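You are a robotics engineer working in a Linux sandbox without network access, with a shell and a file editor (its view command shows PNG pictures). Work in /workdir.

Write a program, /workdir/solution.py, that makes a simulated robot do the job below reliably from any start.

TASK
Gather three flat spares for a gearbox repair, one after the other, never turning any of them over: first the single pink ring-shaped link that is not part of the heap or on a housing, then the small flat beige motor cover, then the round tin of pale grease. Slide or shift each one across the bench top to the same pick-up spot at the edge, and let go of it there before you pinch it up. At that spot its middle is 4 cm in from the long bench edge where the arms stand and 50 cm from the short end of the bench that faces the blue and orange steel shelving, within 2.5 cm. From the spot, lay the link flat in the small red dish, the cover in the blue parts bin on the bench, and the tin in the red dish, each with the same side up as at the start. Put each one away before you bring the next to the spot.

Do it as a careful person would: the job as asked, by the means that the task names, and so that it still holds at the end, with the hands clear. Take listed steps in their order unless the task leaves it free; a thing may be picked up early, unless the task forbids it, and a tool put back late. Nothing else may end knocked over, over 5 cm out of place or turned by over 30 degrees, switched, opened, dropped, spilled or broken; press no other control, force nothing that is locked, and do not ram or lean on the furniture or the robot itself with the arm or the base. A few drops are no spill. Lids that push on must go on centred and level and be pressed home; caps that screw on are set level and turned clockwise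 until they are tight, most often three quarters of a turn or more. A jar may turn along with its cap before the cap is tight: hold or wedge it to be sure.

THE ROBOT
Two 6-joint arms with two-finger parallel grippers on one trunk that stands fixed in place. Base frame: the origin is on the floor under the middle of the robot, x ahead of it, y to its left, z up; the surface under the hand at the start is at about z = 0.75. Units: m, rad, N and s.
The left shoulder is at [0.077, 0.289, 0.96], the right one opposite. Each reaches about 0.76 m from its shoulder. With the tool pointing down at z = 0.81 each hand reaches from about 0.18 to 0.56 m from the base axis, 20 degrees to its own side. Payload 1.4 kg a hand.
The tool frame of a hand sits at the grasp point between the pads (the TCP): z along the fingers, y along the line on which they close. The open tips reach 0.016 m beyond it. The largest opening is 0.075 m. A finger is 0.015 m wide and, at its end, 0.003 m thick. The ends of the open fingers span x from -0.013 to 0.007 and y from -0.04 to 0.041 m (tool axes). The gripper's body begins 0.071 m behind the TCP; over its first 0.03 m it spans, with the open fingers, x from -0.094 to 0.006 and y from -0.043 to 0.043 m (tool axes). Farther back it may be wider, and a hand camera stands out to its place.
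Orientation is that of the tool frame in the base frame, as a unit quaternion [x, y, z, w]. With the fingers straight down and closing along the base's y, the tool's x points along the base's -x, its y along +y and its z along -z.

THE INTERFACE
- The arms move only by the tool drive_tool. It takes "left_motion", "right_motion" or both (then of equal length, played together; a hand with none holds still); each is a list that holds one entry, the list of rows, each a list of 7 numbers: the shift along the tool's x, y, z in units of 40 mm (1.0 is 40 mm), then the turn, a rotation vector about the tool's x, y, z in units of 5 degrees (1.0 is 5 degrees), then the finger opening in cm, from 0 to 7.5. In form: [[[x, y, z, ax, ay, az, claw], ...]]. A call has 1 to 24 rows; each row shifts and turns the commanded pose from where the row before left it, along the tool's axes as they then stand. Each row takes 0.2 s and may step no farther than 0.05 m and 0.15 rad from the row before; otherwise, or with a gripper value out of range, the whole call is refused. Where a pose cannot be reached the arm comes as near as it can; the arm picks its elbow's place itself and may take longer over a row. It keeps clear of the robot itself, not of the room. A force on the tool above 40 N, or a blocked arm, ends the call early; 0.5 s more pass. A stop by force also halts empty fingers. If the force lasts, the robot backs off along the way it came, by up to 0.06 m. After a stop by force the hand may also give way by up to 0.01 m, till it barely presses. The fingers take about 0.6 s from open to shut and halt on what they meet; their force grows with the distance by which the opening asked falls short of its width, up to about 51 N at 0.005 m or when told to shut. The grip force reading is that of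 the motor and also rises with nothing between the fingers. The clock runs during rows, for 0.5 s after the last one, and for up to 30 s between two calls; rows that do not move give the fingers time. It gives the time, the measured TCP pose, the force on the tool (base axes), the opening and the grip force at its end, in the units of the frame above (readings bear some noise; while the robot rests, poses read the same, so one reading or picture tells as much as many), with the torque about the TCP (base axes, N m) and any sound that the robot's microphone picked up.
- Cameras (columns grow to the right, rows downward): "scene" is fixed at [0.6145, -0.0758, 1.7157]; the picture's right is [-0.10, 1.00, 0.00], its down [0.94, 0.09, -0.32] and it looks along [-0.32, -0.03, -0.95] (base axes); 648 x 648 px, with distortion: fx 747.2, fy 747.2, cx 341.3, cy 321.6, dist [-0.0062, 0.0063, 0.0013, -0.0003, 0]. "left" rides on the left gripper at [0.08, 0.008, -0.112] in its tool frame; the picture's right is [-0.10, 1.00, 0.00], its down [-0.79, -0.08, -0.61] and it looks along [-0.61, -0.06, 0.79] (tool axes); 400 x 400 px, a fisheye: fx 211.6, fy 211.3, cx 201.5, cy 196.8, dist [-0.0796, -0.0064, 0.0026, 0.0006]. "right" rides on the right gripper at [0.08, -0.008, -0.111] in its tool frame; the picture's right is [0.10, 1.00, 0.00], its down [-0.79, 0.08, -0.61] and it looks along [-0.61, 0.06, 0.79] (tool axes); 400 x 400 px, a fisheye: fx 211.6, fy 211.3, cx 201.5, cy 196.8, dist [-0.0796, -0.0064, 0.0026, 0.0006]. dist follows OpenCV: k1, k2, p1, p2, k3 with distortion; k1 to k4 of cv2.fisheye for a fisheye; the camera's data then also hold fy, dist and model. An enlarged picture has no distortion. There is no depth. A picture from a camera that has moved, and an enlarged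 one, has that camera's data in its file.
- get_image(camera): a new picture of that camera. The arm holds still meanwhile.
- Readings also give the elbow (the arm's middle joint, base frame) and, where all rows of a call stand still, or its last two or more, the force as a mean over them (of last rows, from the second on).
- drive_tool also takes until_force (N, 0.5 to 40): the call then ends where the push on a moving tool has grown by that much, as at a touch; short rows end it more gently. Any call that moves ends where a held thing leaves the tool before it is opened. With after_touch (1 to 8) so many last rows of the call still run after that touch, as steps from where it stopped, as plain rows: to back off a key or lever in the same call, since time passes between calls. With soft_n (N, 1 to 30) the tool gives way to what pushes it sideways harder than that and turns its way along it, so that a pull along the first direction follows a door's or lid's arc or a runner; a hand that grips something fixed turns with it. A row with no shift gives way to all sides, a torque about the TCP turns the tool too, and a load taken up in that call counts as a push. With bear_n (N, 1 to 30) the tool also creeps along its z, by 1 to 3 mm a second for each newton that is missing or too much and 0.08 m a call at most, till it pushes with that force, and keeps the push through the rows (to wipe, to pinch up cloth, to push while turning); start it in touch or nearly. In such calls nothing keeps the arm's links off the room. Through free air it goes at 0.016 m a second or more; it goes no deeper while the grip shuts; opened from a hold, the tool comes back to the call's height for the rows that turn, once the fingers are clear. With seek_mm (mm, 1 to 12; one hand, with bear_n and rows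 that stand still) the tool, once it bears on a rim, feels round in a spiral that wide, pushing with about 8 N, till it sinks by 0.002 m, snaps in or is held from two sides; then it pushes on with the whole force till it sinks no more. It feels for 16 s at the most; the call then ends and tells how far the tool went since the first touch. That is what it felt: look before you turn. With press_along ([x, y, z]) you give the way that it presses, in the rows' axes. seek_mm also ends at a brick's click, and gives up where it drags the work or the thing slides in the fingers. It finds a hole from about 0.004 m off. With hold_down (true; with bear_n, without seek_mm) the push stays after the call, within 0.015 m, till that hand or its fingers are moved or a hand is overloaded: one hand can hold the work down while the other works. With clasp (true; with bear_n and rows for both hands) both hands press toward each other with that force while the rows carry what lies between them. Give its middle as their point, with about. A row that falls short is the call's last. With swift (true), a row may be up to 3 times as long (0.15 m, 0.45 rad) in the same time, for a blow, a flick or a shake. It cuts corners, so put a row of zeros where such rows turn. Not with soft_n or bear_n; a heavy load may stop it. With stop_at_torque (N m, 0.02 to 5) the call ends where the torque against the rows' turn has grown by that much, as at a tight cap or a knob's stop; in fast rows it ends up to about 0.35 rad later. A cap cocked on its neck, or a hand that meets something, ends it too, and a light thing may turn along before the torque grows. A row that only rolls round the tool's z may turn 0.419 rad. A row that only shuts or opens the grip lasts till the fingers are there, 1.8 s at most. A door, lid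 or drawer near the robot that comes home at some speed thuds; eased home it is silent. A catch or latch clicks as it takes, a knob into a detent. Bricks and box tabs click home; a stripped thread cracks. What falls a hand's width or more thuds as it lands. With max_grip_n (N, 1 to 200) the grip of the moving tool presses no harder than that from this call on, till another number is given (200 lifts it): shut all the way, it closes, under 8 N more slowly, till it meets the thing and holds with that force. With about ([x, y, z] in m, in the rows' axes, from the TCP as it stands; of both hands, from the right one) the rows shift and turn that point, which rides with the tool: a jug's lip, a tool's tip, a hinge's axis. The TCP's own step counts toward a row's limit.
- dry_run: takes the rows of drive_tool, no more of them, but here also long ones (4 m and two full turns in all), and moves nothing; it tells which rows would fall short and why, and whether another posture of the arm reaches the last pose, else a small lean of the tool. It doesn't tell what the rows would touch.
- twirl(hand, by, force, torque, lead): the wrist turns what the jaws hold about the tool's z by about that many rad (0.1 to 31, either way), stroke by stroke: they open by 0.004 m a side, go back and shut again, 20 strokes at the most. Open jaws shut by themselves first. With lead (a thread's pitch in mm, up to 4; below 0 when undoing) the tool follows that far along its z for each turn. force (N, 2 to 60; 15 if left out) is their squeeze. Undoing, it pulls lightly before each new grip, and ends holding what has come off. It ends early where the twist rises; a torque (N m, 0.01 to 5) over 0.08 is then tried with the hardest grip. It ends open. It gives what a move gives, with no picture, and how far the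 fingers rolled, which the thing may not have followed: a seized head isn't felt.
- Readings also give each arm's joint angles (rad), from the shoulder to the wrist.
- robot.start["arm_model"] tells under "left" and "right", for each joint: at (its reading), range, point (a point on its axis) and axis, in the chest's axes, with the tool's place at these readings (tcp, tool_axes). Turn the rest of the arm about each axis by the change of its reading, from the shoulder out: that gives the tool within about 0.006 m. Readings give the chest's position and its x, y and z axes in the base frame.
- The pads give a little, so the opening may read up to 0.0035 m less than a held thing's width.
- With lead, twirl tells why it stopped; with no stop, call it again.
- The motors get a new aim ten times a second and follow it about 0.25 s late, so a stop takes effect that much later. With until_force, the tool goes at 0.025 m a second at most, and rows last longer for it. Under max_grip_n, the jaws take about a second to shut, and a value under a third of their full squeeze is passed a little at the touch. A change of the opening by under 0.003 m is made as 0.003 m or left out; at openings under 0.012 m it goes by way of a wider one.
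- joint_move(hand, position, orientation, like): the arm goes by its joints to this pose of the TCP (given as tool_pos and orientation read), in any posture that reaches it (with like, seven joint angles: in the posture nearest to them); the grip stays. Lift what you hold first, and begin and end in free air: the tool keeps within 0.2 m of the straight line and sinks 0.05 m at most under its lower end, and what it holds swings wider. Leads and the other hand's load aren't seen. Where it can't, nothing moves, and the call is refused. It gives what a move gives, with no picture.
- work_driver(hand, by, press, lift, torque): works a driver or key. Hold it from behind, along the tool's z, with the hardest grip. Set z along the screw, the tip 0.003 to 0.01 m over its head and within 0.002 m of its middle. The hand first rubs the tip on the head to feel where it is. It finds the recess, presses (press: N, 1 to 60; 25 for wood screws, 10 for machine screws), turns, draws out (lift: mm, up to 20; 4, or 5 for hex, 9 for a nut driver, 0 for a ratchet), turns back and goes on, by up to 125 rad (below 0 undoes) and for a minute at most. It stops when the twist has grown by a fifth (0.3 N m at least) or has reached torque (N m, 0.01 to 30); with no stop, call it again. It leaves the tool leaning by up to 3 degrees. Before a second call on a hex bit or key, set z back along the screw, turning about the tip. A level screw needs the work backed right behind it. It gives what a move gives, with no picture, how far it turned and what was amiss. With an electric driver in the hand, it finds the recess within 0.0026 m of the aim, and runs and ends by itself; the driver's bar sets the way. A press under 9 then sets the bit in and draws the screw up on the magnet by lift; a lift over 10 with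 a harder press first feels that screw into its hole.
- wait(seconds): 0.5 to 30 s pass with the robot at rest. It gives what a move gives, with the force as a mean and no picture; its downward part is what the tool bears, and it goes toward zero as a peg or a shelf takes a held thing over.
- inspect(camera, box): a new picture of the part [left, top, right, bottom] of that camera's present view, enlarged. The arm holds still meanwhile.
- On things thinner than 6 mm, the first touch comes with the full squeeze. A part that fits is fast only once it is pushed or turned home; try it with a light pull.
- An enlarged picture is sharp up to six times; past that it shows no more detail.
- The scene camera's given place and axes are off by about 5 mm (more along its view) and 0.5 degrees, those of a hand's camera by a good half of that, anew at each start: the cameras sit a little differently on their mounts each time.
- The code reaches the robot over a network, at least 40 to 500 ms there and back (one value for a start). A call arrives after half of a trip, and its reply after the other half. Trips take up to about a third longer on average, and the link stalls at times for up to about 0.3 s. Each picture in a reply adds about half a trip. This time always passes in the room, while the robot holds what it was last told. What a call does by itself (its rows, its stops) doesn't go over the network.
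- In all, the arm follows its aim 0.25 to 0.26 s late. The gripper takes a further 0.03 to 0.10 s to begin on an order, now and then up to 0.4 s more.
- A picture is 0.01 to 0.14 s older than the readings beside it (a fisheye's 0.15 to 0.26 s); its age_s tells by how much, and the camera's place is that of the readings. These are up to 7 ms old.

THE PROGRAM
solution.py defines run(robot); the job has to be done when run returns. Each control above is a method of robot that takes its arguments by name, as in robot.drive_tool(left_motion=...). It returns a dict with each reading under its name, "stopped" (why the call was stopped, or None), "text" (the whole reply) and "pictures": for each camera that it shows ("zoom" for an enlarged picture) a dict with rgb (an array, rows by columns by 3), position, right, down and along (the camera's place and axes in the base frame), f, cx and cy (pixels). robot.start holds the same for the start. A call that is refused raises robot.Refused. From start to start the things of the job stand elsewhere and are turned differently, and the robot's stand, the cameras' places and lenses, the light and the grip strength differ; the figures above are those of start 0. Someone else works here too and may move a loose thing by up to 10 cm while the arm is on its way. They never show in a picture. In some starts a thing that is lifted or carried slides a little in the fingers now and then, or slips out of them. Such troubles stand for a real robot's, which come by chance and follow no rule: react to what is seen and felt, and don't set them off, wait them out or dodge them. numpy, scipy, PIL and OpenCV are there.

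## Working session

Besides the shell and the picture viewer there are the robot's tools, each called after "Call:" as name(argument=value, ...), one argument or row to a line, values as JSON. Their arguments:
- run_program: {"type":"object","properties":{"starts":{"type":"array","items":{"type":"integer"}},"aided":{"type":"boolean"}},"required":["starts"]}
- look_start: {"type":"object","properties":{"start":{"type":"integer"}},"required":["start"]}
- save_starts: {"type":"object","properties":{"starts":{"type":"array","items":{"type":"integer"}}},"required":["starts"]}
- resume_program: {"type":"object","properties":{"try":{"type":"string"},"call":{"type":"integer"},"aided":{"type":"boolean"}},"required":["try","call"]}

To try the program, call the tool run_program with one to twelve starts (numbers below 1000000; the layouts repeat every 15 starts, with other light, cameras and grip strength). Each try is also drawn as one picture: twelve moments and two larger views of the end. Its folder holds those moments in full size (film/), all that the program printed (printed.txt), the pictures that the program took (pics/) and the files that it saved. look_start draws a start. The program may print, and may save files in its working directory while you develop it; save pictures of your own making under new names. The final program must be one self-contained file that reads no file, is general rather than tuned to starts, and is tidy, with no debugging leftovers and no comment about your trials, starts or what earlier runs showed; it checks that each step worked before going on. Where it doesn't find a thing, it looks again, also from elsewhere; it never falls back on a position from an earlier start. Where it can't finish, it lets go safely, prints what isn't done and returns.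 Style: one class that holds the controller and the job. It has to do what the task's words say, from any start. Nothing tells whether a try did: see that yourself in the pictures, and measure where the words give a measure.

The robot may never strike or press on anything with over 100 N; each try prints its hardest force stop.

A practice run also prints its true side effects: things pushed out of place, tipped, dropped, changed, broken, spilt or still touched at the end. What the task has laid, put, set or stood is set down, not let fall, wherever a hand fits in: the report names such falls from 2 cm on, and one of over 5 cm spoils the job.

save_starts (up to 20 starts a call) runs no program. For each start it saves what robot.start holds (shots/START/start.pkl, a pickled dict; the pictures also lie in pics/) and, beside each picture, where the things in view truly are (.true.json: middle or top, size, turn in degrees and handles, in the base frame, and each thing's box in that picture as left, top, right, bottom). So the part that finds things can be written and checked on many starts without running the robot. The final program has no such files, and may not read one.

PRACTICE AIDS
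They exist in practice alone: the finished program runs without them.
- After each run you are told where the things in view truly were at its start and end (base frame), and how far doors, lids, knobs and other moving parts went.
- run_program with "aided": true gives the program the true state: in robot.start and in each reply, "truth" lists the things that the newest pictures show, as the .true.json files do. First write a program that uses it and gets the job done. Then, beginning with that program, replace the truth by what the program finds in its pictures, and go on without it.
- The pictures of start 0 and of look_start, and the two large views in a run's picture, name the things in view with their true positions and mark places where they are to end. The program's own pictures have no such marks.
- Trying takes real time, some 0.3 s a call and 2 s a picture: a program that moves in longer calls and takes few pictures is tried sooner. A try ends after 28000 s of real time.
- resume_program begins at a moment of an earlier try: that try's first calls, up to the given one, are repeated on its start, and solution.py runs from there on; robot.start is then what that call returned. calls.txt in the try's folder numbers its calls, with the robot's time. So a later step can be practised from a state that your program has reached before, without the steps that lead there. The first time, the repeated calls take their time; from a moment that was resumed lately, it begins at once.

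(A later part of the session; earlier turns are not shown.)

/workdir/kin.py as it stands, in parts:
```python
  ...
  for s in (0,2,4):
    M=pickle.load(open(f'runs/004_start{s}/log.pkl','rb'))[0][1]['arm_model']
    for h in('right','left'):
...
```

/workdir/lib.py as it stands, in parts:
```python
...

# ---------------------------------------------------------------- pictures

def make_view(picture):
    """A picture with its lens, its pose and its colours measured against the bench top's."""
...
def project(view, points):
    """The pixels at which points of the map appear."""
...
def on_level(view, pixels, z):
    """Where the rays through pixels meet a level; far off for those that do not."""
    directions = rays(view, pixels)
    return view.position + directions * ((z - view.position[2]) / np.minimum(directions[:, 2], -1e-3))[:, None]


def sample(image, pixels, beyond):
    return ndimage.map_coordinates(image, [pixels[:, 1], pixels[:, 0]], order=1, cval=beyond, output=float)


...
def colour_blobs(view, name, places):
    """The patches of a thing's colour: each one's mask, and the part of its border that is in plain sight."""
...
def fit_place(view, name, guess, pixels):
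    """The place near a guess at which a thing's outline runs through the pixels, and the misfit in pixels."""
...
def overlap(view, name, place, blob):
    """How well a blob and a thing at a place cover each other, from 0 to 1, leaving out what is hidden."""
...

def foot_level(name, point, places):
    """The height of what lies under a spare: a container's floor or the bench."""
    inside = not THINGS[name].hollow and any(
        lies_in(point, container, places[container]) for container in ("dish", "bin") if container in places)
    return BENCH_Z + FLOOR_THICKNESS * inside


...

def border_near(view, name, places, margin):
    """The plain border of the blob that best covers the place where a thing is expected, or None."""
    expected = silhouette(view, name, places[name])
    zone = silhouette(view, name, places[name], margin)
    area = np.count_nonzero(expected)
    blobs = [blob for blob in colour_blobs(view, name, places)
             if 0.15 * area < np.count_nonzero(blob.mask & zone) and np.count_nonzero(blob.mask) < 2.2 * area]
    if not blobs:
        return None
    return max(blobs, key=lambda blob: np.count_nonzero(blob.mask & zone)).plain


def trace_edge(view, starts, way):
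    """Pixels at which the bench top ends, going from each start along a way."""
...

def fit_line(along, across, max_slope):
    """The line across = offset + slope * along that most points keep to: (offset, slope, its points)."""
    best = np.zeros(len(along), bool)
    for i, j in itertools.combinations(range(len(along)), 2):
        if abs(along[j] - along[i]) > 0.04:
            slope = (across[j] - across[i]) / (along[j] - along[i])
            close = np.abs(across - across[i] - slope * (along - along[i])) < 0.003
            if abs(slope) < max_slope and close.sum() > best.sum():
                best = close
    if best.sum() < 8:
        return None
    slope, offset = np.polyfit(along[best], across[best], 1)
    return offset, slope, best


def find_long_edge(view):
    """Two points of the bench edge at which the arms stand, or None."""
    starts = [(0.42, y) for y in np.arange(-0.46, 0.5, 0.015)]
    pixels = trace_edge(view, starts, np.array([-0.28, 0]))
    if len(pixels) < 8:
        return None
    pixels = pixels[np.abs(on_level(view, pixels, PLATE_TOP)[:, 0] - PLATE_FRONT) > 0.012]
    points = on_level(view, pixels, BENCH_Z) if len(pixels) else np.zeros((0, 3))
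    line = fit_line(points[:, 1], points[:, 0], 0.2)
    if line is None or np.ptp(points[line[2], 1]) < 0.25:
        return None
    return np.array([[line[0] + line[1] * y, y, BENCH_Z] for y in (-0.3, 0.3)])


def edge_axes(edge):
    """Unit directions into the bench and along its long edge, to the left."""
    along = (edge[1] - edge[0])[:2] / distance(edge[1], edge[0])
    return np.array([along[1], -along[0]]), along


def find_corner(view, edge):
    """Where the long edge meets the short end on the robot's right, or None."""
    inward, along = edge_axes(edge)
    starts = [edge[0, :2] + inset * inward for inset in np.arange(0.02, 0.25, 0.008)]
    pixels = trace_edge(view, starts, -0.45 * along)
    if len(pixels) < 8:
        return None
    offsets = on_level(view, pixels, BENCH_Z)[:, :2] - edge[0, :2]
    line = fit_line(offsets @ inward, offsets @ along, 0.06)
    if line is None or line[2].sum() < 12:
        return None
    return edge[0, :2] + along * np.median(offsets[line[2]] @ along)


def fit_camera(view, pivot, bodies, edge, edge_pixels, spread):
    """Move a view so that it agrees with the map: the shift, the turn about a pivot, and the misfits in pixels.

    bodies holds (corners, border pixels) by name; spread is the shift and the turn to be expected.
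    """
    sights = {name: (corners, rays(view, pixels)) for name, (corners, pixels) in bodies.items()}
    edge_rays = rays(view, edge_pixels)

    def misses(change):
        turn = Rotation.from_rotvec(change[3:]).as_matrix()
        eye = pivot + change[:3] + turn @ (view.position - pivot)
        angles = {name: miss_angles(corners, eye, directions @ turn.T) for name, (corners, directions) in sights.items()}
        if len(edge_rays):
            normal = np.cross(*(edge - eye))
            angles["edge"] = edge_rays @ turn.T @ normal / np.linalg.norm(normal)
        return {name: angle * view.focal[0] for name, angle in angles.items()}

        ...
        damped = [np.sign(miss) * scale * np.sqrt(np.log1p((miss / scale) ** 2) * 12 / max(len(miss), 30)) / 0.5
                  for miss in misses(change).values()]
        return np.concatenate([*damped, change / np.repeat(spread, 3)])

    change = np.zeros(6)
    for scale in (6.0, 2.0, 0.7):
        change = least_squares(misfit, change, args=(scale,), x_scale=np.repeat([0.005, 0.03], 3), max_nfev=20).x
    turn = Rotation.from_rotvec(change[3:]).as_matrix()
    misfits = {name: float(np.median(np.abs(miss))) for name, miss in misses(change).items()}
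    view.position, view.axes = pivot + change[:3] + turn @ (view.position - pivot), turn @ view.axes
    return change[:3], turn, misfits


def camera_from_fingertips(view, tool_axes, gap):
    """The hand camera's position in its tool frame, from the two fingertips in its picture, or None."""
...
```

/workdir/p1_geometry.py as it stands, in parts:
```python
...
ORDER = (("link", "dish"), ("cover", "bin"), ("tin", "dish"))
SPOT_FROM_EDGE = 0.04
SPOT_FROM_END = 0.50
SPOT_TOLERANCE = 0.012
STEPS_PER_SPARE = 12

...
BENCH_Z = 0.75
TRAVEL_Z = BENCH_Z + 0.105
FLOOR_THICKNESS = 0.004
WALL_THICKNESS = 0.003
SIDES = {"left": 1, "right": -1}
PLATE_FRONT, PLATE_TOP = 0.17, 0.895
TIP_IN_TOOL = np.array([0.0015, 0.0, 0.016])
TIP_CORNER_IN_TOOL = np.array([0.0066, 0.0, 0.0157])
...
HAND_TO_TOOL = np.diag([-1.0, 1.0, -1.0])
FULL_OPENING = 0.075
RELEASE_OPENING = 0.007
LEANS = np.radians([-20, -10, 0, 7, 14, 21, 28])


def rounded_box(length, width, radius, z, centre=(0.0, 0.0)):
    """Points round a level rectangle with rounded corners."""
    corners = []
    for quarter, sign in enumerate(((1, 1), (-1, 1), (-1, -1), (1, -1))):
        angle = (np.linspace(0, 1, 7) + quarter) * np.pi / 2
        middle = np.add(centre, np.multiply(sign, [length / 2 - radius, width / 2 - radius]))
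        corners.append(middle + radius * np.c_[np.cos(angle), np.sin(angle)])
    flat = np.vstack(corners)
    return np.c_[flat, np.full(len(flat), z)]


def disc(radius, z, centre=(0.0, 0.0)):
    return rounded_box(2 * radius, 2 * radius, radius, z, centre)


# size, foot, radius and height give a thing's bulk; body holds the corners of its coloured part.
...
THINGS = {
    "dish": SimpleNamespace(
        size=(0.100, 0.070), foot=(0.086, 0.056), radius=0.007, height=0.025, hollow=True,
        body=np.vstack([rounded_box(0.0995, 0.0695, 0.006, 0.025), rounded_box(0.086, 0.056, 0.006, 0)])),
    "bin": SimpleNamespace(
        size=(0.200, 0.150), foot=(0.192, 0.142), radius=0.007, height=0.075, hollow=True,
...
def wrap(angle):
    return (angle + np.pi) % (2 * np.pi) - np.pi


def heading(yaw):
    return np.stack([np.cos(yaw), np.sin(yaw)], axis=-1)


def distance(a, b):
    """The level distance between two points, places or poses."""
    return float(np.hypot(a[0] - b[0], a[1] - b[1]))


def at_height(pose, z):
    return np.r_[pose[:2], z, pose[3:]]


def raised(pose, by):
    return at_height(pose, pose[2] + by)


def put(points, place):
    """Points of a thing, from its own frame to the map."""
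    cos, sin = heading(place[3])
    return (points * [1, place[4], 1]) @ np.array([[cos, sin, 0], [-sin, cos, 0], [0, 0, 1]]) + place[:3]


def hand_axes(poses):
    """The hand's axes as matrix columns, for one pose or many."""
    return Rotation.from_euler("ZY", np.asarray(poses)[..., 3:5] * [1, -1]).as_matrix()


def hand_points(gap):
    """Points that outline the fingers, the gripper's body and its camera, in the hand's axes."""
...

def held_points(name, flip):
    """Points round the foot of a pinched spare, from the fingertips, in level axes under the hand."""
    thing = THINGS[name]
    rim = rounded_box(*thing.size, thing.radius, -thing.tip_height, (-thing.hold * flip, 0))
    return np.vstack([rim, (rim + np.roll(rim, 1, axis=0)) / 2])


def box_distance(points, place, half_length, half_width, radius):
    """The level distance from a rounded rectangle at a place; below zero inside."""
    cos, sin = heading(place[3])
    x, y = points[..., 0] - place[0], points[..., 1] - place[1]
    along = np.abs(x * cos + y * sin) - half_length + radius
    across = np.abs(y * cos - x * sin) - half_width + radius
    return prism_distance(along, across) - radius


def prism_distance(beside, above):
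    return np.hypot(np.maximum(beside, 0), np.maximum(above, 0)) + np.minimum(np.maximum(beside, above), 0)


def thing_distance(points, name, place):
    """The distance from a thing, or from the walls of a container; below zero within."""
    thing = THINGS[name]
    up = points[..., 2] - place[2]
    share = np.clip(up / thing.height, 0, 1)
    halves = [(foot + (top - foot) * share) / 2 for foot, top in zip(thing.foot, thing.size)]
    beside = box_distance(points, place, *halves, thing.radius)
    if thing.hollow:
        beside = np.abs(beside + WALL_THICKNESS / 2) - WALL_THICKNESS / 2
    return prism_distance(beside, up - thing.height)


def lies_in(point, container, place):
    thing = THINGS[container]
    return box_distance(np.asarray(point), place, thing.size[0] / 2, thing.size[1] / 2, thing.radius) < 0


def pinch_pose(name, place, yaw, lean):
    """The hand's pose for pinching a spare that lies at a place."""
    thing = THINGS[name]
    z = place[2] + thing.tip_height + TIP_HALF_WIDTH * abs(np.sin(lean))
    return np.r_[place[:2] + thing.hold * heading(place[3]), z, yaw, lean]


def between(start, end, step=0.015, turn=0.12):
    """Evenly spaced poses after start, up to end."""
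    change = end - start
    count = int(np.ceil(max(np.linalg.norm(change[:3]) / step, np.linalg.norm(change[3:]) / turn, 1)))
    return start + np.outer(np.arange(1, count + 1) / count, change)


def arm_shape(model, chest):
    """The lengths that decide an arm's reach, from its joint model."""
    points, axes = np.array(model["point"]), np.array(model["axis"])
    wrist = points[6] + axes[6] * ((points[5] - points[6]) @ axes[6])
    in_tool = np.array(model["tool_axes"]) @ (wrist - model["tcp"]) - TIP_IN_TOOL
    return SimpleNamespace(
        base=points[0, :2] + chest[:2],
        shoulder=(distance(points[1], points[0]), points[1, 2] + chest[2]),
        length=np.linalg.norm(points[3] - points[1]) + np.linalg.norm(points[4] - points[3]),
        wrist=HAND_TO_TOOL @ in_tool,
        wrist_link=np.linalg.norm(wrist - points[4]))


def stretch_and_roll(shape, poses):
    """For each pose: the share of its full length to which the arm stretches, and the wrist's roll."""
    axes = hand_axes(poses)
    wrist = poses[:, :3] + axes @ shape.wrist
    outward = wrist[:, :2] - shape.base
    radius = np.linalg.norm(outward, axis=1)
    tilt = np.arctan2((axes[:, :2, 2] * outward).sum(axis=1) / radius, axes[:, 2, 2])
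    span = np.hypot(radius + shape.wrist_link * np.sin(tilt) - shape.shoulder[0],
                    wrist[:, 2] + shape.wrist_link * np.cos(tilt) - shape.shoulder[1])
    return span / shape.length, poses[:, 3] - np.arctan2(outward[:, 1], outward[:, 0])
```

View /workdir/view/a.png

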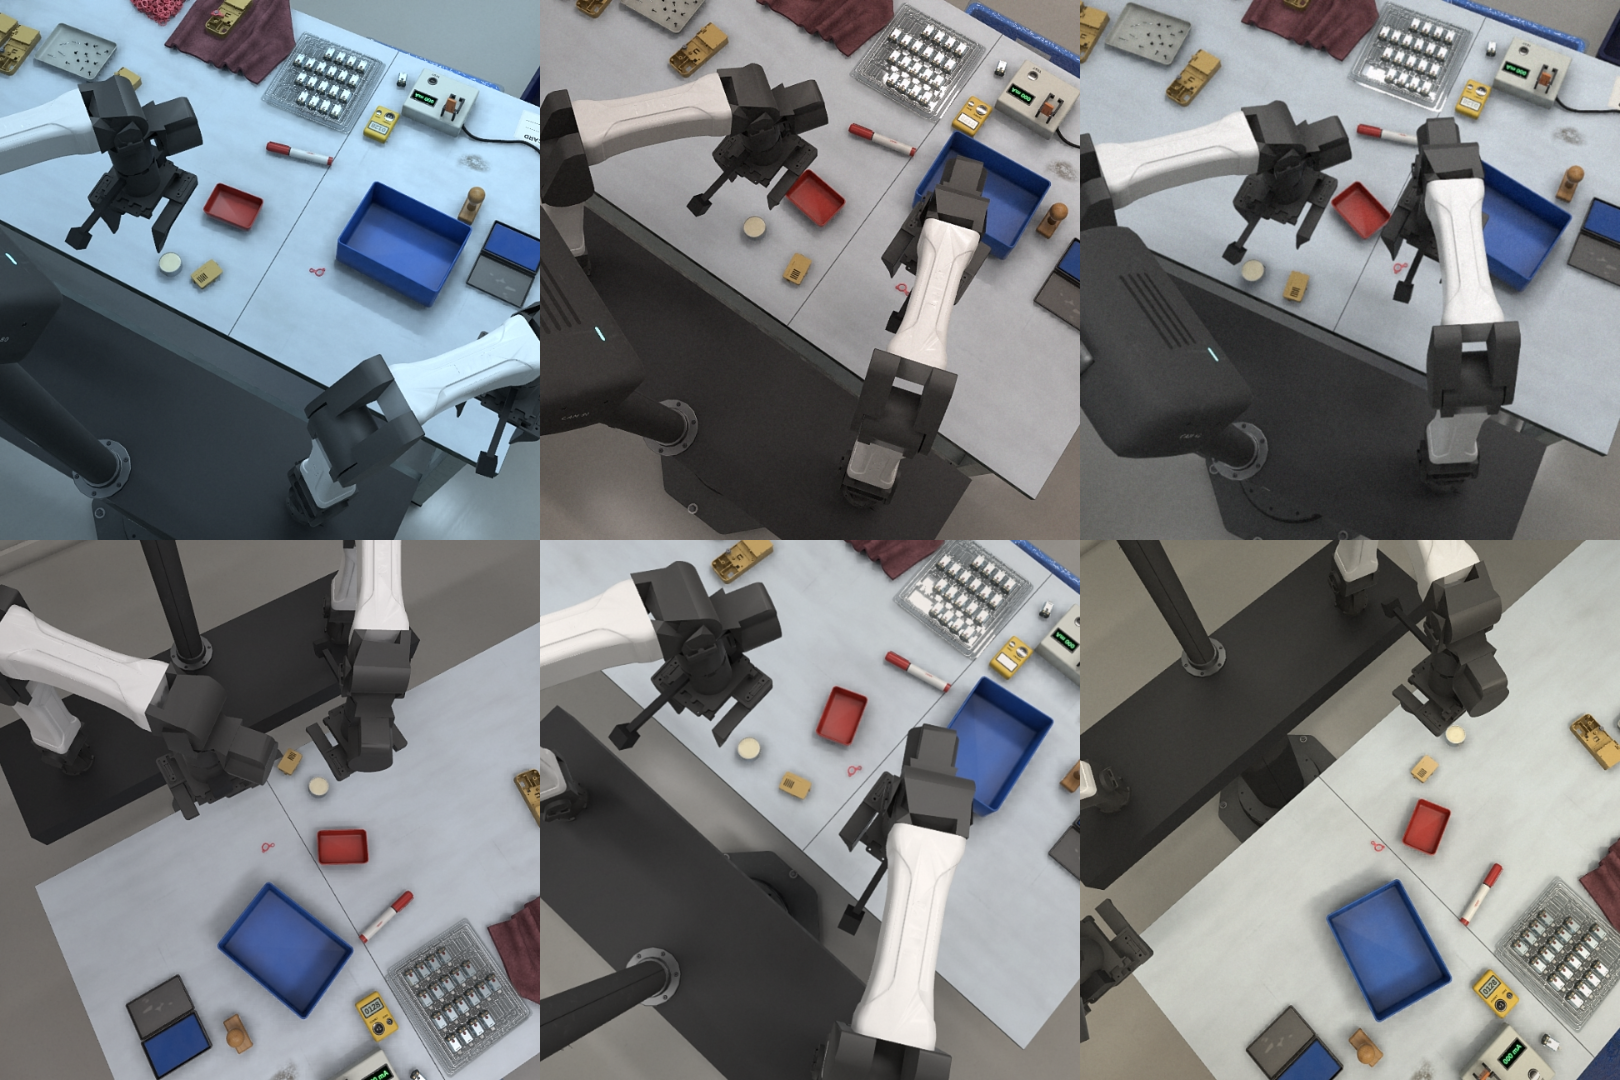

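```bash
cd /workdir && python - <<'EOF'
import re
s=open('p1_geometry.py').read()

s=s.replace('''SPOT_TOLERANCE = 0.012
''','''SPOT_TOLERANCE = 0.009
''')
s=s.replace('''FULL_OPENING = 0.075
RELEASE_OPENING = 0.007
LEANS = np.radians([-20, -10, 0, 7, 14, 21, 28])
''','''FULL_OPENING = 0.075
RELEASE_OPENING = 0.007
MAX_ROWS, MAX_SHIFT, MAX_TURN = 24, 0.045, 0.14
MAX_LAG = 0.016

# Poses of the left hand; the right hand takes their mirror images
PARK_POSE = np.array([0.25, 0.45, 0.985, 0.0, 0.0])
LOOK_POSES = np.array([[0.29, 0.33, 0.93, 0.0, 0.0], [0.31, 0.18, 0.91, -0.3, 0.0], [0.38, 0.02, 0.91, -0.4, 0.2]])

# Planning
LEANS = np.radians([-20, -10, 0, 7, 14, 21, 28])
YAWS = np.radians(np.arange(-180, 180, 15))
HOVER = 0.035
CARRY_ROOM = 0.018
RISK_LIMIT = 9.0

# Seeing: the errors (shift, turn) of a hand's pose before and after calibration, and the overlap of a sure find
RAW_ERROR, FINE_ERROR = (0.02, 0.08), (0.003, 0.014)
SURE = 0.72
''')

a=s.index('def held_points'); b=s.index('def box_distance')
s=s[:a]+'''def in_hand(pose, place):
    """A place as seen from the fingertips, in level axes that turn with the hand."""
    cos, sin = heading(pose[3])
    x, y, z = place[:3] - pose[:3]
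    return np.array([x * cos + y * sin, y * cos - x * sin, z, place[3] - pose[3], place[4]])


def under_hand(pose, held):
    """The place of a held spare; the reverse of in_hand."""
    return np.r_[put(held[None, :3], np.r_[pose[:4], 1])[0], pose[3] + held[3], held[4]]


def load_outline(poses, name, held):
    """For each pose, points that cover the foot of a held spare."""
    thing = THINGS[name]
    rim = rounded_box(*thing.size, thing.radius, 0)[::2]
    foot = np.vstack([rim, (rim + np.roll(rim, 1, axis=0)) / 2, rim[::2] / 2, np.zeros(3)])
    return poses[:, None, :3] + put(foot, held) @ hand_axes(poses * [1, 1, 1, 1, 0]).transpose(0, 2, 1)


def outline(poses, name, gap, held):
    """For each pose, points that outline the hand and the spare that it holds, if any."""
    points = poses[:, None, :3] + hand_points(gap) @ hand_axes(poses).transpose(0, 2, 1)
    return points if held is None else np.concatenate([points, load_outline(poses, name, held)], axis=1)


'''+s[b:]

a=s.index('def thing_distance'); b=s.index('def pinch_pose')
s=s[:a]+'''def lies_in(points, container, place):
    thing = THINGS[container]
    return box_distance(np.asarray(points), place, thing.size[0] / 2, thing.size[1] / 2, thing.radius) < 0


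def room_for(poses, points, places):
    """For each pose, the distance of its points from the nearest thing or container wall; below zero within."""
    room = np.full(len(poses), 0.05)
    for name, place in places.items():
        thing = THINGS[name]
        near = np.linalg.norm(poses[:, :2] - place[:2], axis=1) < thing.size[0] + 0.1
        low = points[near][:, points[..., 2].min(axis=0) < place[2] + thing.height + 0.03]
        if low.size:
            up = low[..., 2] - place[2]
            inside = (lies_in(poses[near], name, place) & thing.hollow)[:, None]
            share = np.where(inside, np.clip(up / thing.height, 0, 1), 1)
            halves = [(foot + (top - foot) * share) / 2 for foot, top in zip(thing.foot, thing.size)]
            beside = box_distance(low, place, *halves, thing.radius)
            beside = np.where(inside, -beside - WALL_THICKNESS, beside)
            room[near] = np.minimum(room[near], prism_distance(beside, up - thing.height).min(axis=1))
    return room


def has_moved(name, place, other, by):
    """Whether two places of a thing differ by more than a distance, at its middle or by a turn at its ends."""
    symmetry = {"link": 1, "tin": 0}.get(name, 2)
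    turn = abs(wrap(symmetry * (place[3] - other[3]))) / max(symmetry, 1)
    return max(distance(place, other), turn * THINGS[name].size[0] / 2) > by


'''+s[b:]

a=s.index('def between')
s=s[:a]+'''def poses_over(points, yaws, lean, held):
    """The hand's poses, at each of the yaws, that bring the foot of a held spare to each of the points."""
    offsets = np.array([put(held[None, :3], np.array([0, 0, 0, yaw, 1]))[0] for yaw in yaws])
    tips = (np.atleast_2d(points)[:, None] - offsets).reshape(-1, 3)
    return np.c_[tips, np.resize(yaws, len(tips)), np.full(len(tips), lean)]


def between(start, end, step):
    """Evenly spaced poses after start, up to end; a turn counts as much as a shift at 0.12 m."""
    change = end - start
    count = int(max(np.linalg.norm(change[:3]), 0.12 * np.linalg.norm(change[3:])) / step) + 1
    return start + np.outer(np.arange(1, count + 1) / count, change)


def shortfall(value, wanted, unit):
    """A cost that grows as a value falls short of what is wanted."""
    return (np.maximum(wanted - value, 0) / unit) ** 2


'''+s[s.index('def arm_shape'):]

a=s.index('def stretch_and_roll')
s=s[:a]+'''def stretch_and_roll(arm, poses):
    """For each pose: the share of its full length to which an arm stretches, and the roll of its wrist."""
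    shape, axes = arm.shape, arm.turn.T @ hand_axes(poses)
    wrist = poses[:, :3] - arm.shift + axes @ shape.wrist
    outward = wrist[:, :2] - shape.base
    radius = np.linalg.norm(outward, axis=1)
    tilt = np.arctan2((axes[:, :2, 2] * outward).sum(axis=1) / radius, axes[:, 2, 2])
    span = np.hypot(radius + shape.wrist_link * np.sin(tilt) - shape.shoulder[0],
                    wrist[:, 2] + shape.wrist_link * np.cos(tilt) - shape.shoulder[1])
    yaws = poses[:, 3] - np.arctan2(arm.turn[1, 0], arm.turn[0, 0])
    return span / shape.length, yaws - np.arctan2(outward[:, 1], outward[:, 0])


def strain(arm, poses):
    """For each pose, a cost for coming near the arm's limits, there or on the way up from there."""
    stretch, roll = stretch_and_roll(arm, poses)
    above = stretch_and_roll(arm, np.maximum(poses, [-np.inf, -np.inf, TRAVEL_Z, -np.inf, -np.inf]))[0]
    return (shortfall(1 - stretch, 0.07, 0.02) + shortfall(1 - above, 0.04, 0.015)
            + shortfall(-np.abs(roll), -np.radians(92), np.radians(7)))
'''
open('p1_geometry.py','w').write(s)

s=open('p2_vision.py').read()
s=s.replace('''def sample(image, pixels, beyond):''','''def move_view(view, pivot, shift, turn):
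    view.position, view.axes = pivot + shift + turn @ (view.position - pivot), turn @ view.axes


def box_round(view, point, half):
    """The square part of a picture that shows what lies within a distance of a point."""
    limits = np.array(view.light.shape[::-1]) - 1
    reach = min(half * view.focal[0] / np.linalg.norm(point - view.position), limits.min() / 2)
    middle = np.clip(project(view, point)[0], reach, limits - reach)
    return [int(value) for value in (*(middle - reach), *(middle + reach))]


def sample(image, pixels, beyond):''')

a=s.index('def foot_level'); b=s.index('def border_near')
s=s[:a]+'''def container_at(point, places):
    """The name of the container that a point lies in, or None."""
    return next((name for name, place in places.items() if THINGS[name].hollow and lies_in(point, name, place)), None)


def find(view, name, places):
    """The blobs near the robot that may be a thing, each with the place that fits it and their overlap."""
    thing = THINGS[name]
    for blob in colour_blobs(view, name, places):
        flat = on_level(view, blob.border, BENCH_Z + thing.height)
        middle, sides, angle = cv2.minAreaRect(np.float32(flat[:, :2]))
        if not (0.15 < middle[0] < 0.8 and abs(middle[1]) < 0.5 and 0.6 < max(sides) / thing.size[0] < 1.7):
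            continue
        if name == "link" and blob.solidity > 0.92:
            continue
        yaw = np.radians(angle + 90 * (sides[0] < sides[1]))
        turns = {"link": (0, np.pi), "tin": (0,)}.get(name, (0, np.pi / 2))
        z = BENCH_Z + FLOOR_THICKNESS * bool(not thing.hollow and container_at(middle, places))
        fits = [fit_place(view, name, np.array([*middle, z, yaw + turn, side]), blob.plain)
                for turn in turns for side in ((1, -1) if name == "link" else (1,))]
        blob.place = min(fits, key=lambda fit: fit[1])[0]
        blob.overlap = overlap(view, name, blob.place, blob)
        yield blob


'''+s[b:]

a=s.index('def find_long_edge'); b=s.index('def edge_axes')
s=s[:a]+'''def long_edge_pixels(view):
    """Pixels on the straight bench edge at which the arms stand."""
    starts = [(0.42, y) for y in np.arange(-0.46, 0.5, 0.012)]
    pixels = trace_edge(view, starts, np.array([-0.28, 0]))
    if len(pixels) < 8:
        return np.zeros((0, 2))
    points = on_level(view, pixels, BENCH_Z)
    off_plate = np.abs(on_level(view, pixels, PLATE_TOP)[:, 0] - PLATE_FRONT) > 0.012
    return pixels[off_plate][in_line(points[off_plate, 1], points[off_plate, 0], 0.2)]


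def find_long_edge(view):
    """Two points of the bench edge at which the arms stand, or None."""
    pixels = long_edge_pixels(view)
    points = on_level(view, pixels, BENCH_Z) if len(pixels) else None
    if points is None or np.ptp(points[:, 1]) < 0.25:
        return None
    line = np.polyfit(points[:, 1], points[:, 0], 1)
    return np.array([[np.polyval(line, y), y, BENCH_Z] for y in (-0.3, 0.3)])


'''+s[b:]

a=s.index('def fit_line'); b=s.index('def long_edge_pixels')
s=s[:a]+'''def in_line(along, across, max_slope):
    """The mask of the points on the straight line that most of them keep to; empty if these are few."""
    best = np.zeros(len(along), bool)
    for i, j in itertools.combinations(range(len(along)), 2):
        if abs(along[j] - along[i]) > 0.04:
            slope = (across[j] - across[i]) / (along[j] - along[i])
            close = np.abs(across - across[i] - slope * (along - along[i])) < 0.003
            if abs(slope) < max_slope and close.sum() > best.sum():
                best = close
    return best & (best.sum() >= 8)


'''+s[b:]
s=s.replace('''    line = fit_line(offsets @ inward, offsets @ along, 0.06)
    if line is None or line[2].sum() < 12:
        return None
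    return edge[0, :2] + along * np.median(offsets[line[2]] @ along)
''','''    offsets = offsets[in_line(offsets @ inward, offsets @ along, 0.06)]
    if len(offsets) < 12:
        return None
    return edge[0, :2] + along * np.median(offsets @ along)
''')
s=s.replace('''    """Move a view so that it agrees with the map: the shift, the turn about a pivot, and the misfits in pixels.
''','''    """The shift and the turn about a pivot that make a view agree with the map, and the misfits in pixels.
''')
s=s.replace('''    turn = Rotation.from_rotvec(change[3:]).as_matrix()
    misfits = {name: float(np.median(np.abs(miss))) for name, miss in misses(change).items()}
    view.position, view.axes = pivot + change[:3] + turn @ (view.position - pivot), turn @ view.axes
    return change[:3], turn, misfits
''','''    misfits = {name: float(np.median(np.abs(miss))) for name, miss in misses(change).items()}
    return change[:3], Rotation.from_rotvec(change[3:]).as_matrix(), misfits
''')
open('p2_vision.py','w').write(s)
EOF
cat > p3_job.py <<'EOF'

# ---------------------------------------------------------------- the controller and the job

class SpareGatherer:
    """Drives both arms through the job. A step that fails raises RuntimeError."""

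    def __init__(self, robot):
        self.robot = robot
        self.readings = robot.start
        self.places = {}
        self.stowed = set()
        self.edge = None
        self.spot = None
        self.arms = {hand: SimpleNamespace(
            shape=arm_shape(robot.start["arm_model"][hand], robot.start["chest position"]),
            command=self.tool(hand), opening=FULL_OPENING, parked=False,
            shift=np.zeros(3), turn=np.eye(3), mount=np.zeros(3)) for hand in SIDES}

    # ------------------------------------------------------------ the job

    def run(self):
        try:
            self.prepare()
            for name, container in ORDER:
                self.gather(name, container)
        except (RuntimeError, self.robot.Refused) as trouble:
            print(f"Cannot go on: {trouble}.")
        self.withdraw()
        for name, container in ORDER:
            print(f"The {name} {'lies' if name in self.stowed else 'is NOT put away'} in the {container}.")

    def prepare(self):
        """Map the bench, calibrate both hands against the map and find the pick-up spot."""
        self.withdraw()
        for _ in range(3):
            view, seen = self.survey()
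            if len(seen) == len(THINGS):
                break
        self.edge = find_long_edge(view)
        for hand in SIDES:
            self.calibrate(hand)
        for view in itertools.chain([view], self.hand_views()):
            self.edge = find_long_edge(view) if self.edge is None else self.edge
            corner = None if self.edge is None else find_corner(view, self.edge)
            if corner is not None:
                inward, along = edge_axes(self.edge)
                self.spot = np.r_[corner + SPOT_FROM_EDGE * inward + SPOT_FROM_END * along, BENCH_Z]
                return
        raise RuntimeError("the corner of the bench is not in sight")

    def gather(self, name, container):
        """Put one spare away by way of the spot; after a mishap, go on from wherever it lies."""
        slid = False
        for _ in range(STEPS_PER_SPARE):
            try:
                self.withdraw()
                self.locate(name, container)
                if container_at(self.places[name], self.places) == container:
                    self.stowed.add(name)
                    return
                if slid and distance(self.places[name], self.spot) < SPOT_TOLERANCE:
                    self.put_away(name, container)
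                else:
                    self.slide_to_spot(name, container)
                    slid = True
            except RuntimeError as trouble:
                print(f"Trouble with the {name}: {trouble}.")
        raise RuntimeError(f"the {name} did not get into the {container}")

    def slide_to_spot(self, name, container):
        """Pinch a spare, slide it to the spot with a light push on the bench, and let go of it."""
        grip = self.hover_over(name, lambda: self.plan_slide(name, container))
        hand = grip.hand
        self.pinch(name, grip)
        self.touch(hand)
        z = self.aim(hand)[2]
        self.places[name] = under_hand(grip.path[-1], grip.held)
        self.move(hand, [at_height(pose, z) for pose in grip.path], step=0.012)
        end = poses_over(self.spot, grip.path[-1:, 3], grip.pose[4], grip.held)[0]
        self.steer(hand, end, 0.0025, axes=2)
        self.check_hold(hand, name)
        self.release(hand, THINGS[name].opening)

    def put_away(self, name, container):
        """Pinch a spare up from the spot and set it down in its container."""
        grip = self.hover_over(name, lambda: self.plan_transfer(name, container, self.places[name], {}))
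        if grip is None or distance(self.places[name], self.spot) > 2 * SPOT_TOLERANCE:
            raise RuntimeError("it is no longer at the spot")
        hand = grip.hand
        self.pinch(name, grip)
        for _ in range(4):
            goal = self.plan_release(name, container, grip).pose
            before = self.places[container]
            self.carry(name, grip, raised(goal, THINGS[container].height + CARRY_ROOM - FLOOR_THICKNESS))
            self.look_round(hand, carried=name)
            if not has_moved(container, before, self.places[container], 0.004):
                break
        else:
            raise RuntimeError(f"the {container} does not stay in its place")
        self.lower(hand, goal)
        self.touch(hand)
        self.check_hold(hand, name)
        self.places[name] = under_hand(self.pose(hand), grip.held)
        self.release(hand, self.gap(hand) + RELEASE_OPENING + 0.002)
        self.move(hand, [at_height(goal, BENCH_Z + THINGS[container].height + HOVER)])
        if self.note(self.aligned_view(hand), name) and container_at(self.places[name], self.places) == container:
            self.stowed.add(name)

    def hover_over(self, name, plan):
        """Hover over a spare with a grip that fits what the cameras see from there, and give that grip."""
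        for _ in range(4):
            grip = plan()
            if grip is None:
                raise RuntimeError("no hand can get at it")
            before = dict(self.places)
            self.travel(grip.hand, raised(grip.pose, HOVER), THINGS[name].opening)
            if not self.note(self.look_round(grip.hand), name):
                raise RuntimeError("the hand's camera does not see it")
            if not any(has_moved(other, place, self.places[other], 0.006) for other, place in before.items()):
                grip.pose = pinch_pose(name, self.places[name], *grip.pose[3:])
                return grip
        raise RuntimeError("things do not stay in their places")

    def pinch(self, name, grip):
        """Lower the open fingers round a spare and shut them on it."""
        hand, thing = grip.hand, THINGS[name]
        self.lower(hand, grip.pose)
        if thing.tip_height == 0:
            self.touch(hand)
        else:
            self.steer(hand, grip.pose)
        before = self.places[name]
        if self.note(self.hand_view(hand), name) and has_moved(name, before, self.places[name], 0.006):
            raise RuntimeError("it is not between the fingers")
        self.set_opening(hand, 0, max_grip_n=thing.grip)
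        self.check_hold(hand, name)

    def carry(self, name, grip, goal):
        """Carry a spare to a pose, no higher than the things on the way ask for."""
        hand = grip.hand
        try:
            self.move(hand, self.plan_carry(name, grip, goal), step=0.016, rest=1)
            self.check_hold(hand, name)
        finally:
            self.places[name] = at_height(under_hand(self.pose(hand), grip.held), BENCH_Z)

    def check_hold(self, hand, name):
        if not -0.006 < self.gap(hand) - THINGS[name].size[1] < 0.005:
            raise RuntimeError("the fingers do not hold it")

    def release(self, hand, opening):
        """Ease the push off, open the fingers and lift them clear."""
        self.move(hand, [raised(self.aim(hand), 0.005)])
        self.set_opening(hand, opening)
        self.move(hand, [raised(self.aim(hand), HOVER + 0.01)], step=0.01)

    def withdraw(self):
        """Set down whatever a hand still holds, and park both arms."""
        for hand, arm in self.arms.items():
            try:
                if arm.opening == 0 and self.gap(hand) > 0.005:
                    self.touch(hand, depth=0.15)
                    self.release(hand, self.gap(hand) + RELEASE_OPENING + 0.002)
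                self.park(hand)
            except (RuntimeError, self.robot.Refused) as trouble:
                print(f"The {hand} hand could not withdraw: {trouble}.")

    # ------------------------------------------------------------ planning

    def others(self, name):
        return {other: place for other, place in self.places.items() if other != name}

    def risks(self, hand, poses, name, gap, held=None):
        """For each pose, a cost for coming near other things, the robot's plate or the arm's limits."""
        arm = self.arms[hand]
        costs = strain(arm, poses)
        able = costs < 2 * RISK_LIMIT
        if able.any():
            points = outline(poses[able], name, gap, held)
            room = room_for(poses[able], points, self.others(name))
            plate = prism_distance(points[..., 0] - arm.shift[0] - PLATE_FRONT, points[..., 2] - PLATE_TOP).min(axis=1)
            costs[able] += shortfall(room, 0.012, 0.005) + shortfall(room, 0.03, 0.04) + shortfall(plate, 0.03, 0.006)
        return costs

    def grips(self, name, place):
        """The ways to pinch a spare at a place, the best first."""
        thing = THINGS[name]
        yaws = YAWS if name == "tin" else wrap(place[3] + np.array([0, np.pi]))
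        poses = np.array([pinch_pose(name, place, yaw, lean) for yaw in yaws for lean in LEANS])
        grips = []
        for hand in SIDES:
            risks = self.risks(hand, poses, name, thing.opening)
            grips += [SimpleNamespace(hand=hand, pose=pose, held=in_hand(pose, place),
                                      cost=risk + thing.lean_cost * pose[4] ** 2)
                      for pose, risk in zip(poses, risks) if risk < RISK_LIMIT]
        return sorted(grips, key=lambda grip: grip.cost)

    def plan_release(self, name, container, grip):
        """The best pose for setting a held spare down in a container, leaving room for the spares to come."""
        box, place, thing = THINGS[container], self.places[container], THINGS[name]
        slack = (np.array(box.foot) - thing.size[1]) / 2 - WALL_THICKNESS
        grid = [(x * slack[0], y * slack[1], FLOOR_THICKNESS)
                for x in np.linspace(-0.9, 0.9, 17) for y in np.linspace(-0.8, 0.8, 7)]
        poses = poses_over(put(np.array(grid), place), wrap(place[3] + YAWS), grip.pose[4], grip.held)
        costs = self.risks(grip.hand, poses, name, thing.size[1] + RELEASE_OPENING, grip.held)
        for later, home in ORDER[ORDER.index((name, container)) + 1:]:
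            if home == container:
                offset = (box.foot[0] - THINGS[later].size[0]) / 2 - WALL_THICKNESS - 0.005
                ends = put(np.array([[offset, 0, FLOOR_THICKNESS], [-offset, 0, FLOOR_THICKNESS]]), place)
                foot = load_outline(poses, name, grip.held)
                room = np.maximum(*[room_for(poses, foot, {later: np.r_[end, 0, 1]}) for end in ends])
                costs += shortfall(room, 0.012, 0.005)
        return SimpleNamespace(pose=poses[costs.argmin()], cost=costs.min())

    def plan_transfer(self, name, container, place, release_costs):
        """The best grip for taking a spare from a place to its container, or None; release_costs is a memo."""
        best = None
        for grip in self.grips(name, place):
            if best and grip.cost + min(release_costs.values()) * (len(release_costs) > 3) >= best.cost:
                break
            key = (grip.hand, grip.pose[4], round(grip.held[0], 4))
            if key not in release_costs:
                release_costs[key] = self.plan_release(name, container, grip).cost
            grip.cost += release_costs[key]
            if best is None or grip.cost < best.cost:
                best = grip
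        return best

    def plan_slide(self, name, container):
        """The best grip, with its path, for sliding a spare to the spot so that it can be put away from there."""
        place, release_costs = self.places[name], {}
        transfers = [self.plan_transfer(name, container, np.r_[self.spot, place[3] + turn, place[4]], release_costs)
                     for turn in YAWS]
        later = np.array([transfer.cost if transfer else np.inf for transfer in transfers])
        options = []
        for grip in self.grips(name, place):
            ends = poses_over(self.spot, grip.pose[3] + YAWS, grip.pose[4], grip.held)
            risks = self.risks(grip.hand, ends, name, THINGS[name].opening, grip.held)
            costs = grip.cost + risks + later + 0.2 * np.abs(YAWS)
            options += [(cost, grip, end) for cost, end, risk in zip(costs, ends, risks) if risk < RISK_LIMIT]
        best = None
        for cost, grip, end in sorted(options, key=lambda option: option[0])[:30]:
            if best and cost >= best.cost - 0.5:
                break
            path_cost, path = self.plan_path(name, grip, end)
            if best is None or cost + path_cost < best.cost:
                best = SimpleNamespace(**{**vars(grip), "cost": cost + path_cost, "path": path})
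        return best

    def plan_path(self, name, grip, end):
        """The best way, with its cost, for a spare that slides from its grip to a pose by one bend."""
        start, inward = grip.pose, edge_axes(self.edge)[0]
        aside = heading(np.arctan2(end[0] - start[0], start[1] - end[1]))
        best = (np.inf, None)
        for share, detour in itertools.product((0.5, 0.1, 0.9), (0, 0.025, -0.025, 0.05, -0.05, 0.08, -0.08, 0.12, -0.12)):
            for turned in (share, 0, 1):
                bend = start + (end - start) * [share, share, share, turned, 0] + np.r_[detour * aside, 0, 0, 0]
                poses = np.vstack([between(start, bend, 0.012), between(bend, end, 0.012)])
                risks = self.risks(grip.hand, poses, name, THINGS[name].size[1], grip.held)
                risks += shortfall((poses[:, :2] - self.edge[0, :2]) @ inward, 0.034, 0.005)
                cost = risks.max() + 0.1 * risks.sum() + 0.012 * len(poses)
                if cost < best[0] - 0.05:
                    best = (cost, np.array([bend, end]))
            if best[0] < 0.5:
                break
        return best

    def plan_carry(self, name, grip, goal):
        """Poses that lift a spare and bring it to a pose, rising only to pass over what is in the way."""
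        start = self.pose(grip.hand)
        start = np.r_[start[:2], max(start[2], grip.pose[2] + CARRY_ROOM), start[3], goal[4]]
        poses = np.vstack([start, between(start, at_height(goal, start[2]), 0.012)])
        needed = np.r_[poses[:-1, 2], goal[2]]
        for z in np.arange(start[2], TRAVEL_Z + 0.02, 0.004):
            poses[:, 2] = z
            room = room_for(poses, outline(poses, name, THINGS[name].size[1], grip.held), self.others(name))
            needed = np.where(room < CARRY_ROOM - 0.004, np.maximum(needed, z + 0.004), needed)
        steps = np.arange(len(poses))
        poses[:, 2] = (needed - 0.012 * np.maximum(np.abs(steps[:, None] - steps) - 1, 0)).max(axis=1)
        return np.vstack([poses, goal])

    # ------------------------------------------------------------ looking

    def survey(self, carried=None):
        """Look at the bench from above and note what has moved; gives the view and the things in sight."""
        view = make_view(self.robot.get_image(camera="scene")["pictures"]["scene"])
        seen = set()
        for name in THINGS:
            for blob in self.candidates(view, name)[:3] if name != carried else ():
                if self.still_there(view, name, blob) or self.note(self.close_up(view, name, blob.place), name):
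                    seen.add(name)
                    break
        return view, seen

    def close_up(self, view, name, place):
        """An enlarged scene view of a thing and some bench top round it."""
        container = container_at(place, self.places)
        if container and not THINGS[name].hollow:
            name, place = container, self.places[container]
        box = box_round(view, place[:3], 0.7 * THINGS[name].size[0] + 0.04)
        return make_view(self.robot.inspect(camera="scene", box=box)["pictures"]["zoom"])

    def candidates(self, view, name):
        """The blobs that may be a thing; those in easy reach and near its last place come first."""
        blobs = list(find(view, name, self.places))
        for blob in blobs:
            reach = min(distance(blob.place, arm.shape.base) for arm in self.arms.values()) - THINGS[name].size[0] / 2
            away = distance(blob.place, self.places[name]) if name in self.places else abs(blob.place[1]) - 0.18
            blob.score = blob.overlap - 2 * max(reach - 0.53, 0) - 2 * max(away - 0.13, 0)
        return sorted((blob for blob in blobs if blob.score > 0.45), key=lambda blob: -blob.score)

    def still_there(self, view, name, blob):
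        return name in self.places and not has_moved(name, blob.place, self.places[name], 0.002) or (
            name in self.places and overlap(view, name, self.places[name], blob) > blob.overlap - 0.03)

    def note(self, view, name):
        """Take a thing's place from a view, if it surely shows there."""
        blobs = [blob for blob in self.candidates(view, name) if blob.overlap > SURE]
        if blobs:
            self.places[name] = blobs[0].place
        return bool(blobs)

    def locate(self, name, container):
        """Find a spare and its container: from above, or else with the hands' cameras."""
        missing = {name, container} - self.stowed - self.survey()[1]
        if missing:
            missing -= self.survey()[1]
        views = self.hand_views()
        while missing and (view := next(views, None)):
            missing = {other for other in missing if not self.note(view, other)}
        if missing:
            raise RuntimeError(f"the {' and the '.join(missing)} cannot be seen")

    def look_round(self, hand, carried=None):
        """Note what has moved, and give the hand's view fitted to the map."""
        self.survey(carried)
        return self.aligned_view(hand, carried=carried)

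    def hand_views(self):
        """Views of the bench from several poses of either hand."""
        for hand in sorted(SIDES, key=SIDES.get):
            for pose in LOOK_POSES:
                self.travel(hand, self.mirrored(hand, pose), FULL_OPENING)
                yield self.aligned_view(hand)

    def hand_view(self, hand):
        """A hand camera's view, set into the map by the readings and the calibration."""
        arm = self.arms[hand]
        view = make_view(self.robot.get_image(camera=hand)["pictures"][hand])
        position, axes = self.tool(hand)
        view.position += axes @ arm.mount
        move_view(view, position + axes @ TIP_IN_TOOL, arm.shift, arm.turn)
        return view

    def aligned_view(self, hand, carried=None):
        view = self.hand_view(hand)
        self.align(hand, view, FINE_ERROR, carried)
        return view

    def align(self, hand, view, error, carried=None):
        """Fit a hand's view to the map and correct its calibration by that; gives the number of landmarks."""
        arm, pivot = self.arms[hand], self.pose(hand)[:3]
        margin = int(view.focal[0] * (error[0] / 0.2 + 2 * error[1]))
        borders = {name: border_near(view, name, self.places, margin) for name in self.others(carried)}
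        bodies = {name: (put(THINGS[name].body, self.places[name]), border)
                  for name, border in borders.items() if border is not None}
        edge_pixels = long_edge_pixels(view) if self.edge is not None else np.zeros((0, 2))
        while bodies:
            shift, turn, misfits = fit_camera(view, pivot, bodies, self.edge, edge_pixels, error)
            worst = max(misfits, key=misfits.get)
            if misfits[worst] < 1.5:
                if np.linalg.norm(shift) > 4 * error[0]:
                    break
                move_view(view, pivot, shift, turn)
                arm.shift, arm.turn = arm.shift + shift, turn @ arm.turn
                return len(misfits)
            if bodies.pop(worst, None) is None:
                edge_pixels = edge_pixels[:0]
        return 0

    def calibrate(self, hand):
        """Find how a hand's camera sits over its fingertips, and how far the readings are from the map."""
        arm = self.arms[hand]
        for pose in np.roll(LOOK_POSES, -1, axis=0):
            self.travel(hand, self.mirrored(hand, pose), FULL_OPENING)
            position, axes = self.tool(hand)
            view = make_view(self.robot.get_image(camera=hand)["pictures"][hand])
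            box = box_round(view, position + axes @ TIP_CORNER_IN_TOOL, 0.05)
            tips = make_view(self.robot.inspect(camera=hand, box=box)["pictures"]["zoom"])
            camera = camera_from_fingertips(tips, axes, self.gap(hand))
            mount = None if camera is None else camera - (tips.position - position) @ axes
            if mount is not None and np.linalg.norm(mount) < 0.015:
                arm.mount = mount
                view = self.hand_view(hand)
                if self.align(hand, view, RAW_ERROR) >= 2 and self.align(hand, view, FINE_ERROR) >= 3:
                    return
        raise RuntimeError(f"the {hand} hand's camera cannot be fitted to the bench")

    # ------------------------------------------------------------ moving

    @staticmethod
    def mirrored(hand, pose):
        return pose * [1, SIDES[hand], 1, SIDES[hand], 1]

    def tool(self, hand):
        """The position and the axes of a tool as they are read."""
        return (np.array(self.readings[f"{hand}_tool_pos"], float),
                Rotation.from_quat(self.readings[f"{hand}_orientation"]).as_matrix())

    def gap(self, hand):
        return self.readings[f"{hand}_finger_gap"]

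    def in_map(self, hand, position, axes):
        arm = self.arms[hand]
        yaw, pitch, _ = Rotation.from_matrix(arm.turn @ axes @ HAND_TO_TOOL).as_euler("ZYX")
        return np.r_[position + axes @ TIP_IN_TOOL + arm.shift, yaw, -pitch]

    def pose(self, hand):
        """Where a hand is."""
        return self.in_map(hand, *self.tool(hand))

    def aim(self, hand):
        """Where a hand is told to be."""
        return self.in_map(hand, *self.arms[hand].command)

    def rows_to(self, hand, pose):
        """The rows that take a hand's command to a pose."""
        arm = self.arms[hand]
        position, axes = arm.command
        new_axes = arm.turn.T @ hand_axes(pose) @ HAND_TO_TOOL
        arm.command = (pose[:3] - arm.shift - new_axes @ TIP_IN_TOOL, new_axes)
        shift, turn = arm.command[0] - position, Rotation.from_matrix(axes.T @ new_axes).as_rotvec()
        count = int(max(np.linalg.norm(shift) / MAX_SHIFT, np.linalg.norm(turn) / MAX_TURN)) + 1
        turns = Rotation.from_rotvec(np.outer(np.arange(count) / count, turn)).as_matrix()
        return [[*(shift / count @ axes @ so_far / 0.04), *(np.degrees(turn / count) / 5)] for so_far in turns]

    def drive(self, hand, rows, **options):
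        arm = self.arms[hand]
        arm.parked = False
        for first in range(0, len(rows), MAX_ROWS):
            motion = [[float(value) for value in (*row, arm.opening * 100)] for row in rows[first:first + MAX_ROWS]]
            self.readings = self.robot.drive_tool(**{f"{hand}_motion": [motion]}, **options)
            if self.readings["stopped"]:
                arm.command = self.tool(hand)
                raise RuntimeError(f"the {hand} hand stopped ({self.readings['stopped']})")

    def move(self, hand, goals, step=0.03, rest=0):
        """Send a hand through poses in straight lines, at a step a row."""
        rows = [row for goal in goals for pose in between(self.aim(hand), goal, step)
                for row in self.rows_to(hand, pose)]
        self.drive(hand, rows + [[0] * 6] * rest)

    def set_opening(self, hand, opening, **options):
        self.arms[hand].opening = opening
        self.drive(hand, [[0] * 6] * 2, **options)

    def travel(self, hand, goal, opening):
        """Go to a pose with the other arm parked, by way of a height that clears all things."""
        self.park(next(other for other in SIDES if other != hand))
        self.fly(hand, goal, opening)

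    def park(self, hand):
        if not self.arms[hand].parked:
            self.fly(hand, self.mirrored(hand, PARK_POSE), FULL_OPENING)
            self.arms[hand].parked = True

    def fly(self, hand, goal, opening):
        if self.aim(hand)[2] < TRAVEL_Z - 0.005:
            self.move(hand, [at_height(self.aim(hand), TRAVEL_Z)], step=0.02)
        self.arms[hand].opening = opening
        self.move(hand, [at_height(goal, max(goal[2], TRAVEL_Z)), goal], rest=1)

    def steer(self, hand, goal, tolerance=0.0015, axes=3):
        """Bring a hand to a pose nearby, by aiming past it as far as the soft joints lag."""
        for _ in range(5):
            error = (goal - self.pose(hand))[:axes]
            if np.abs(error).max() < tolerance:
                return
            aim = np.r_[self.aim(hand)[:3], goal[3:]]
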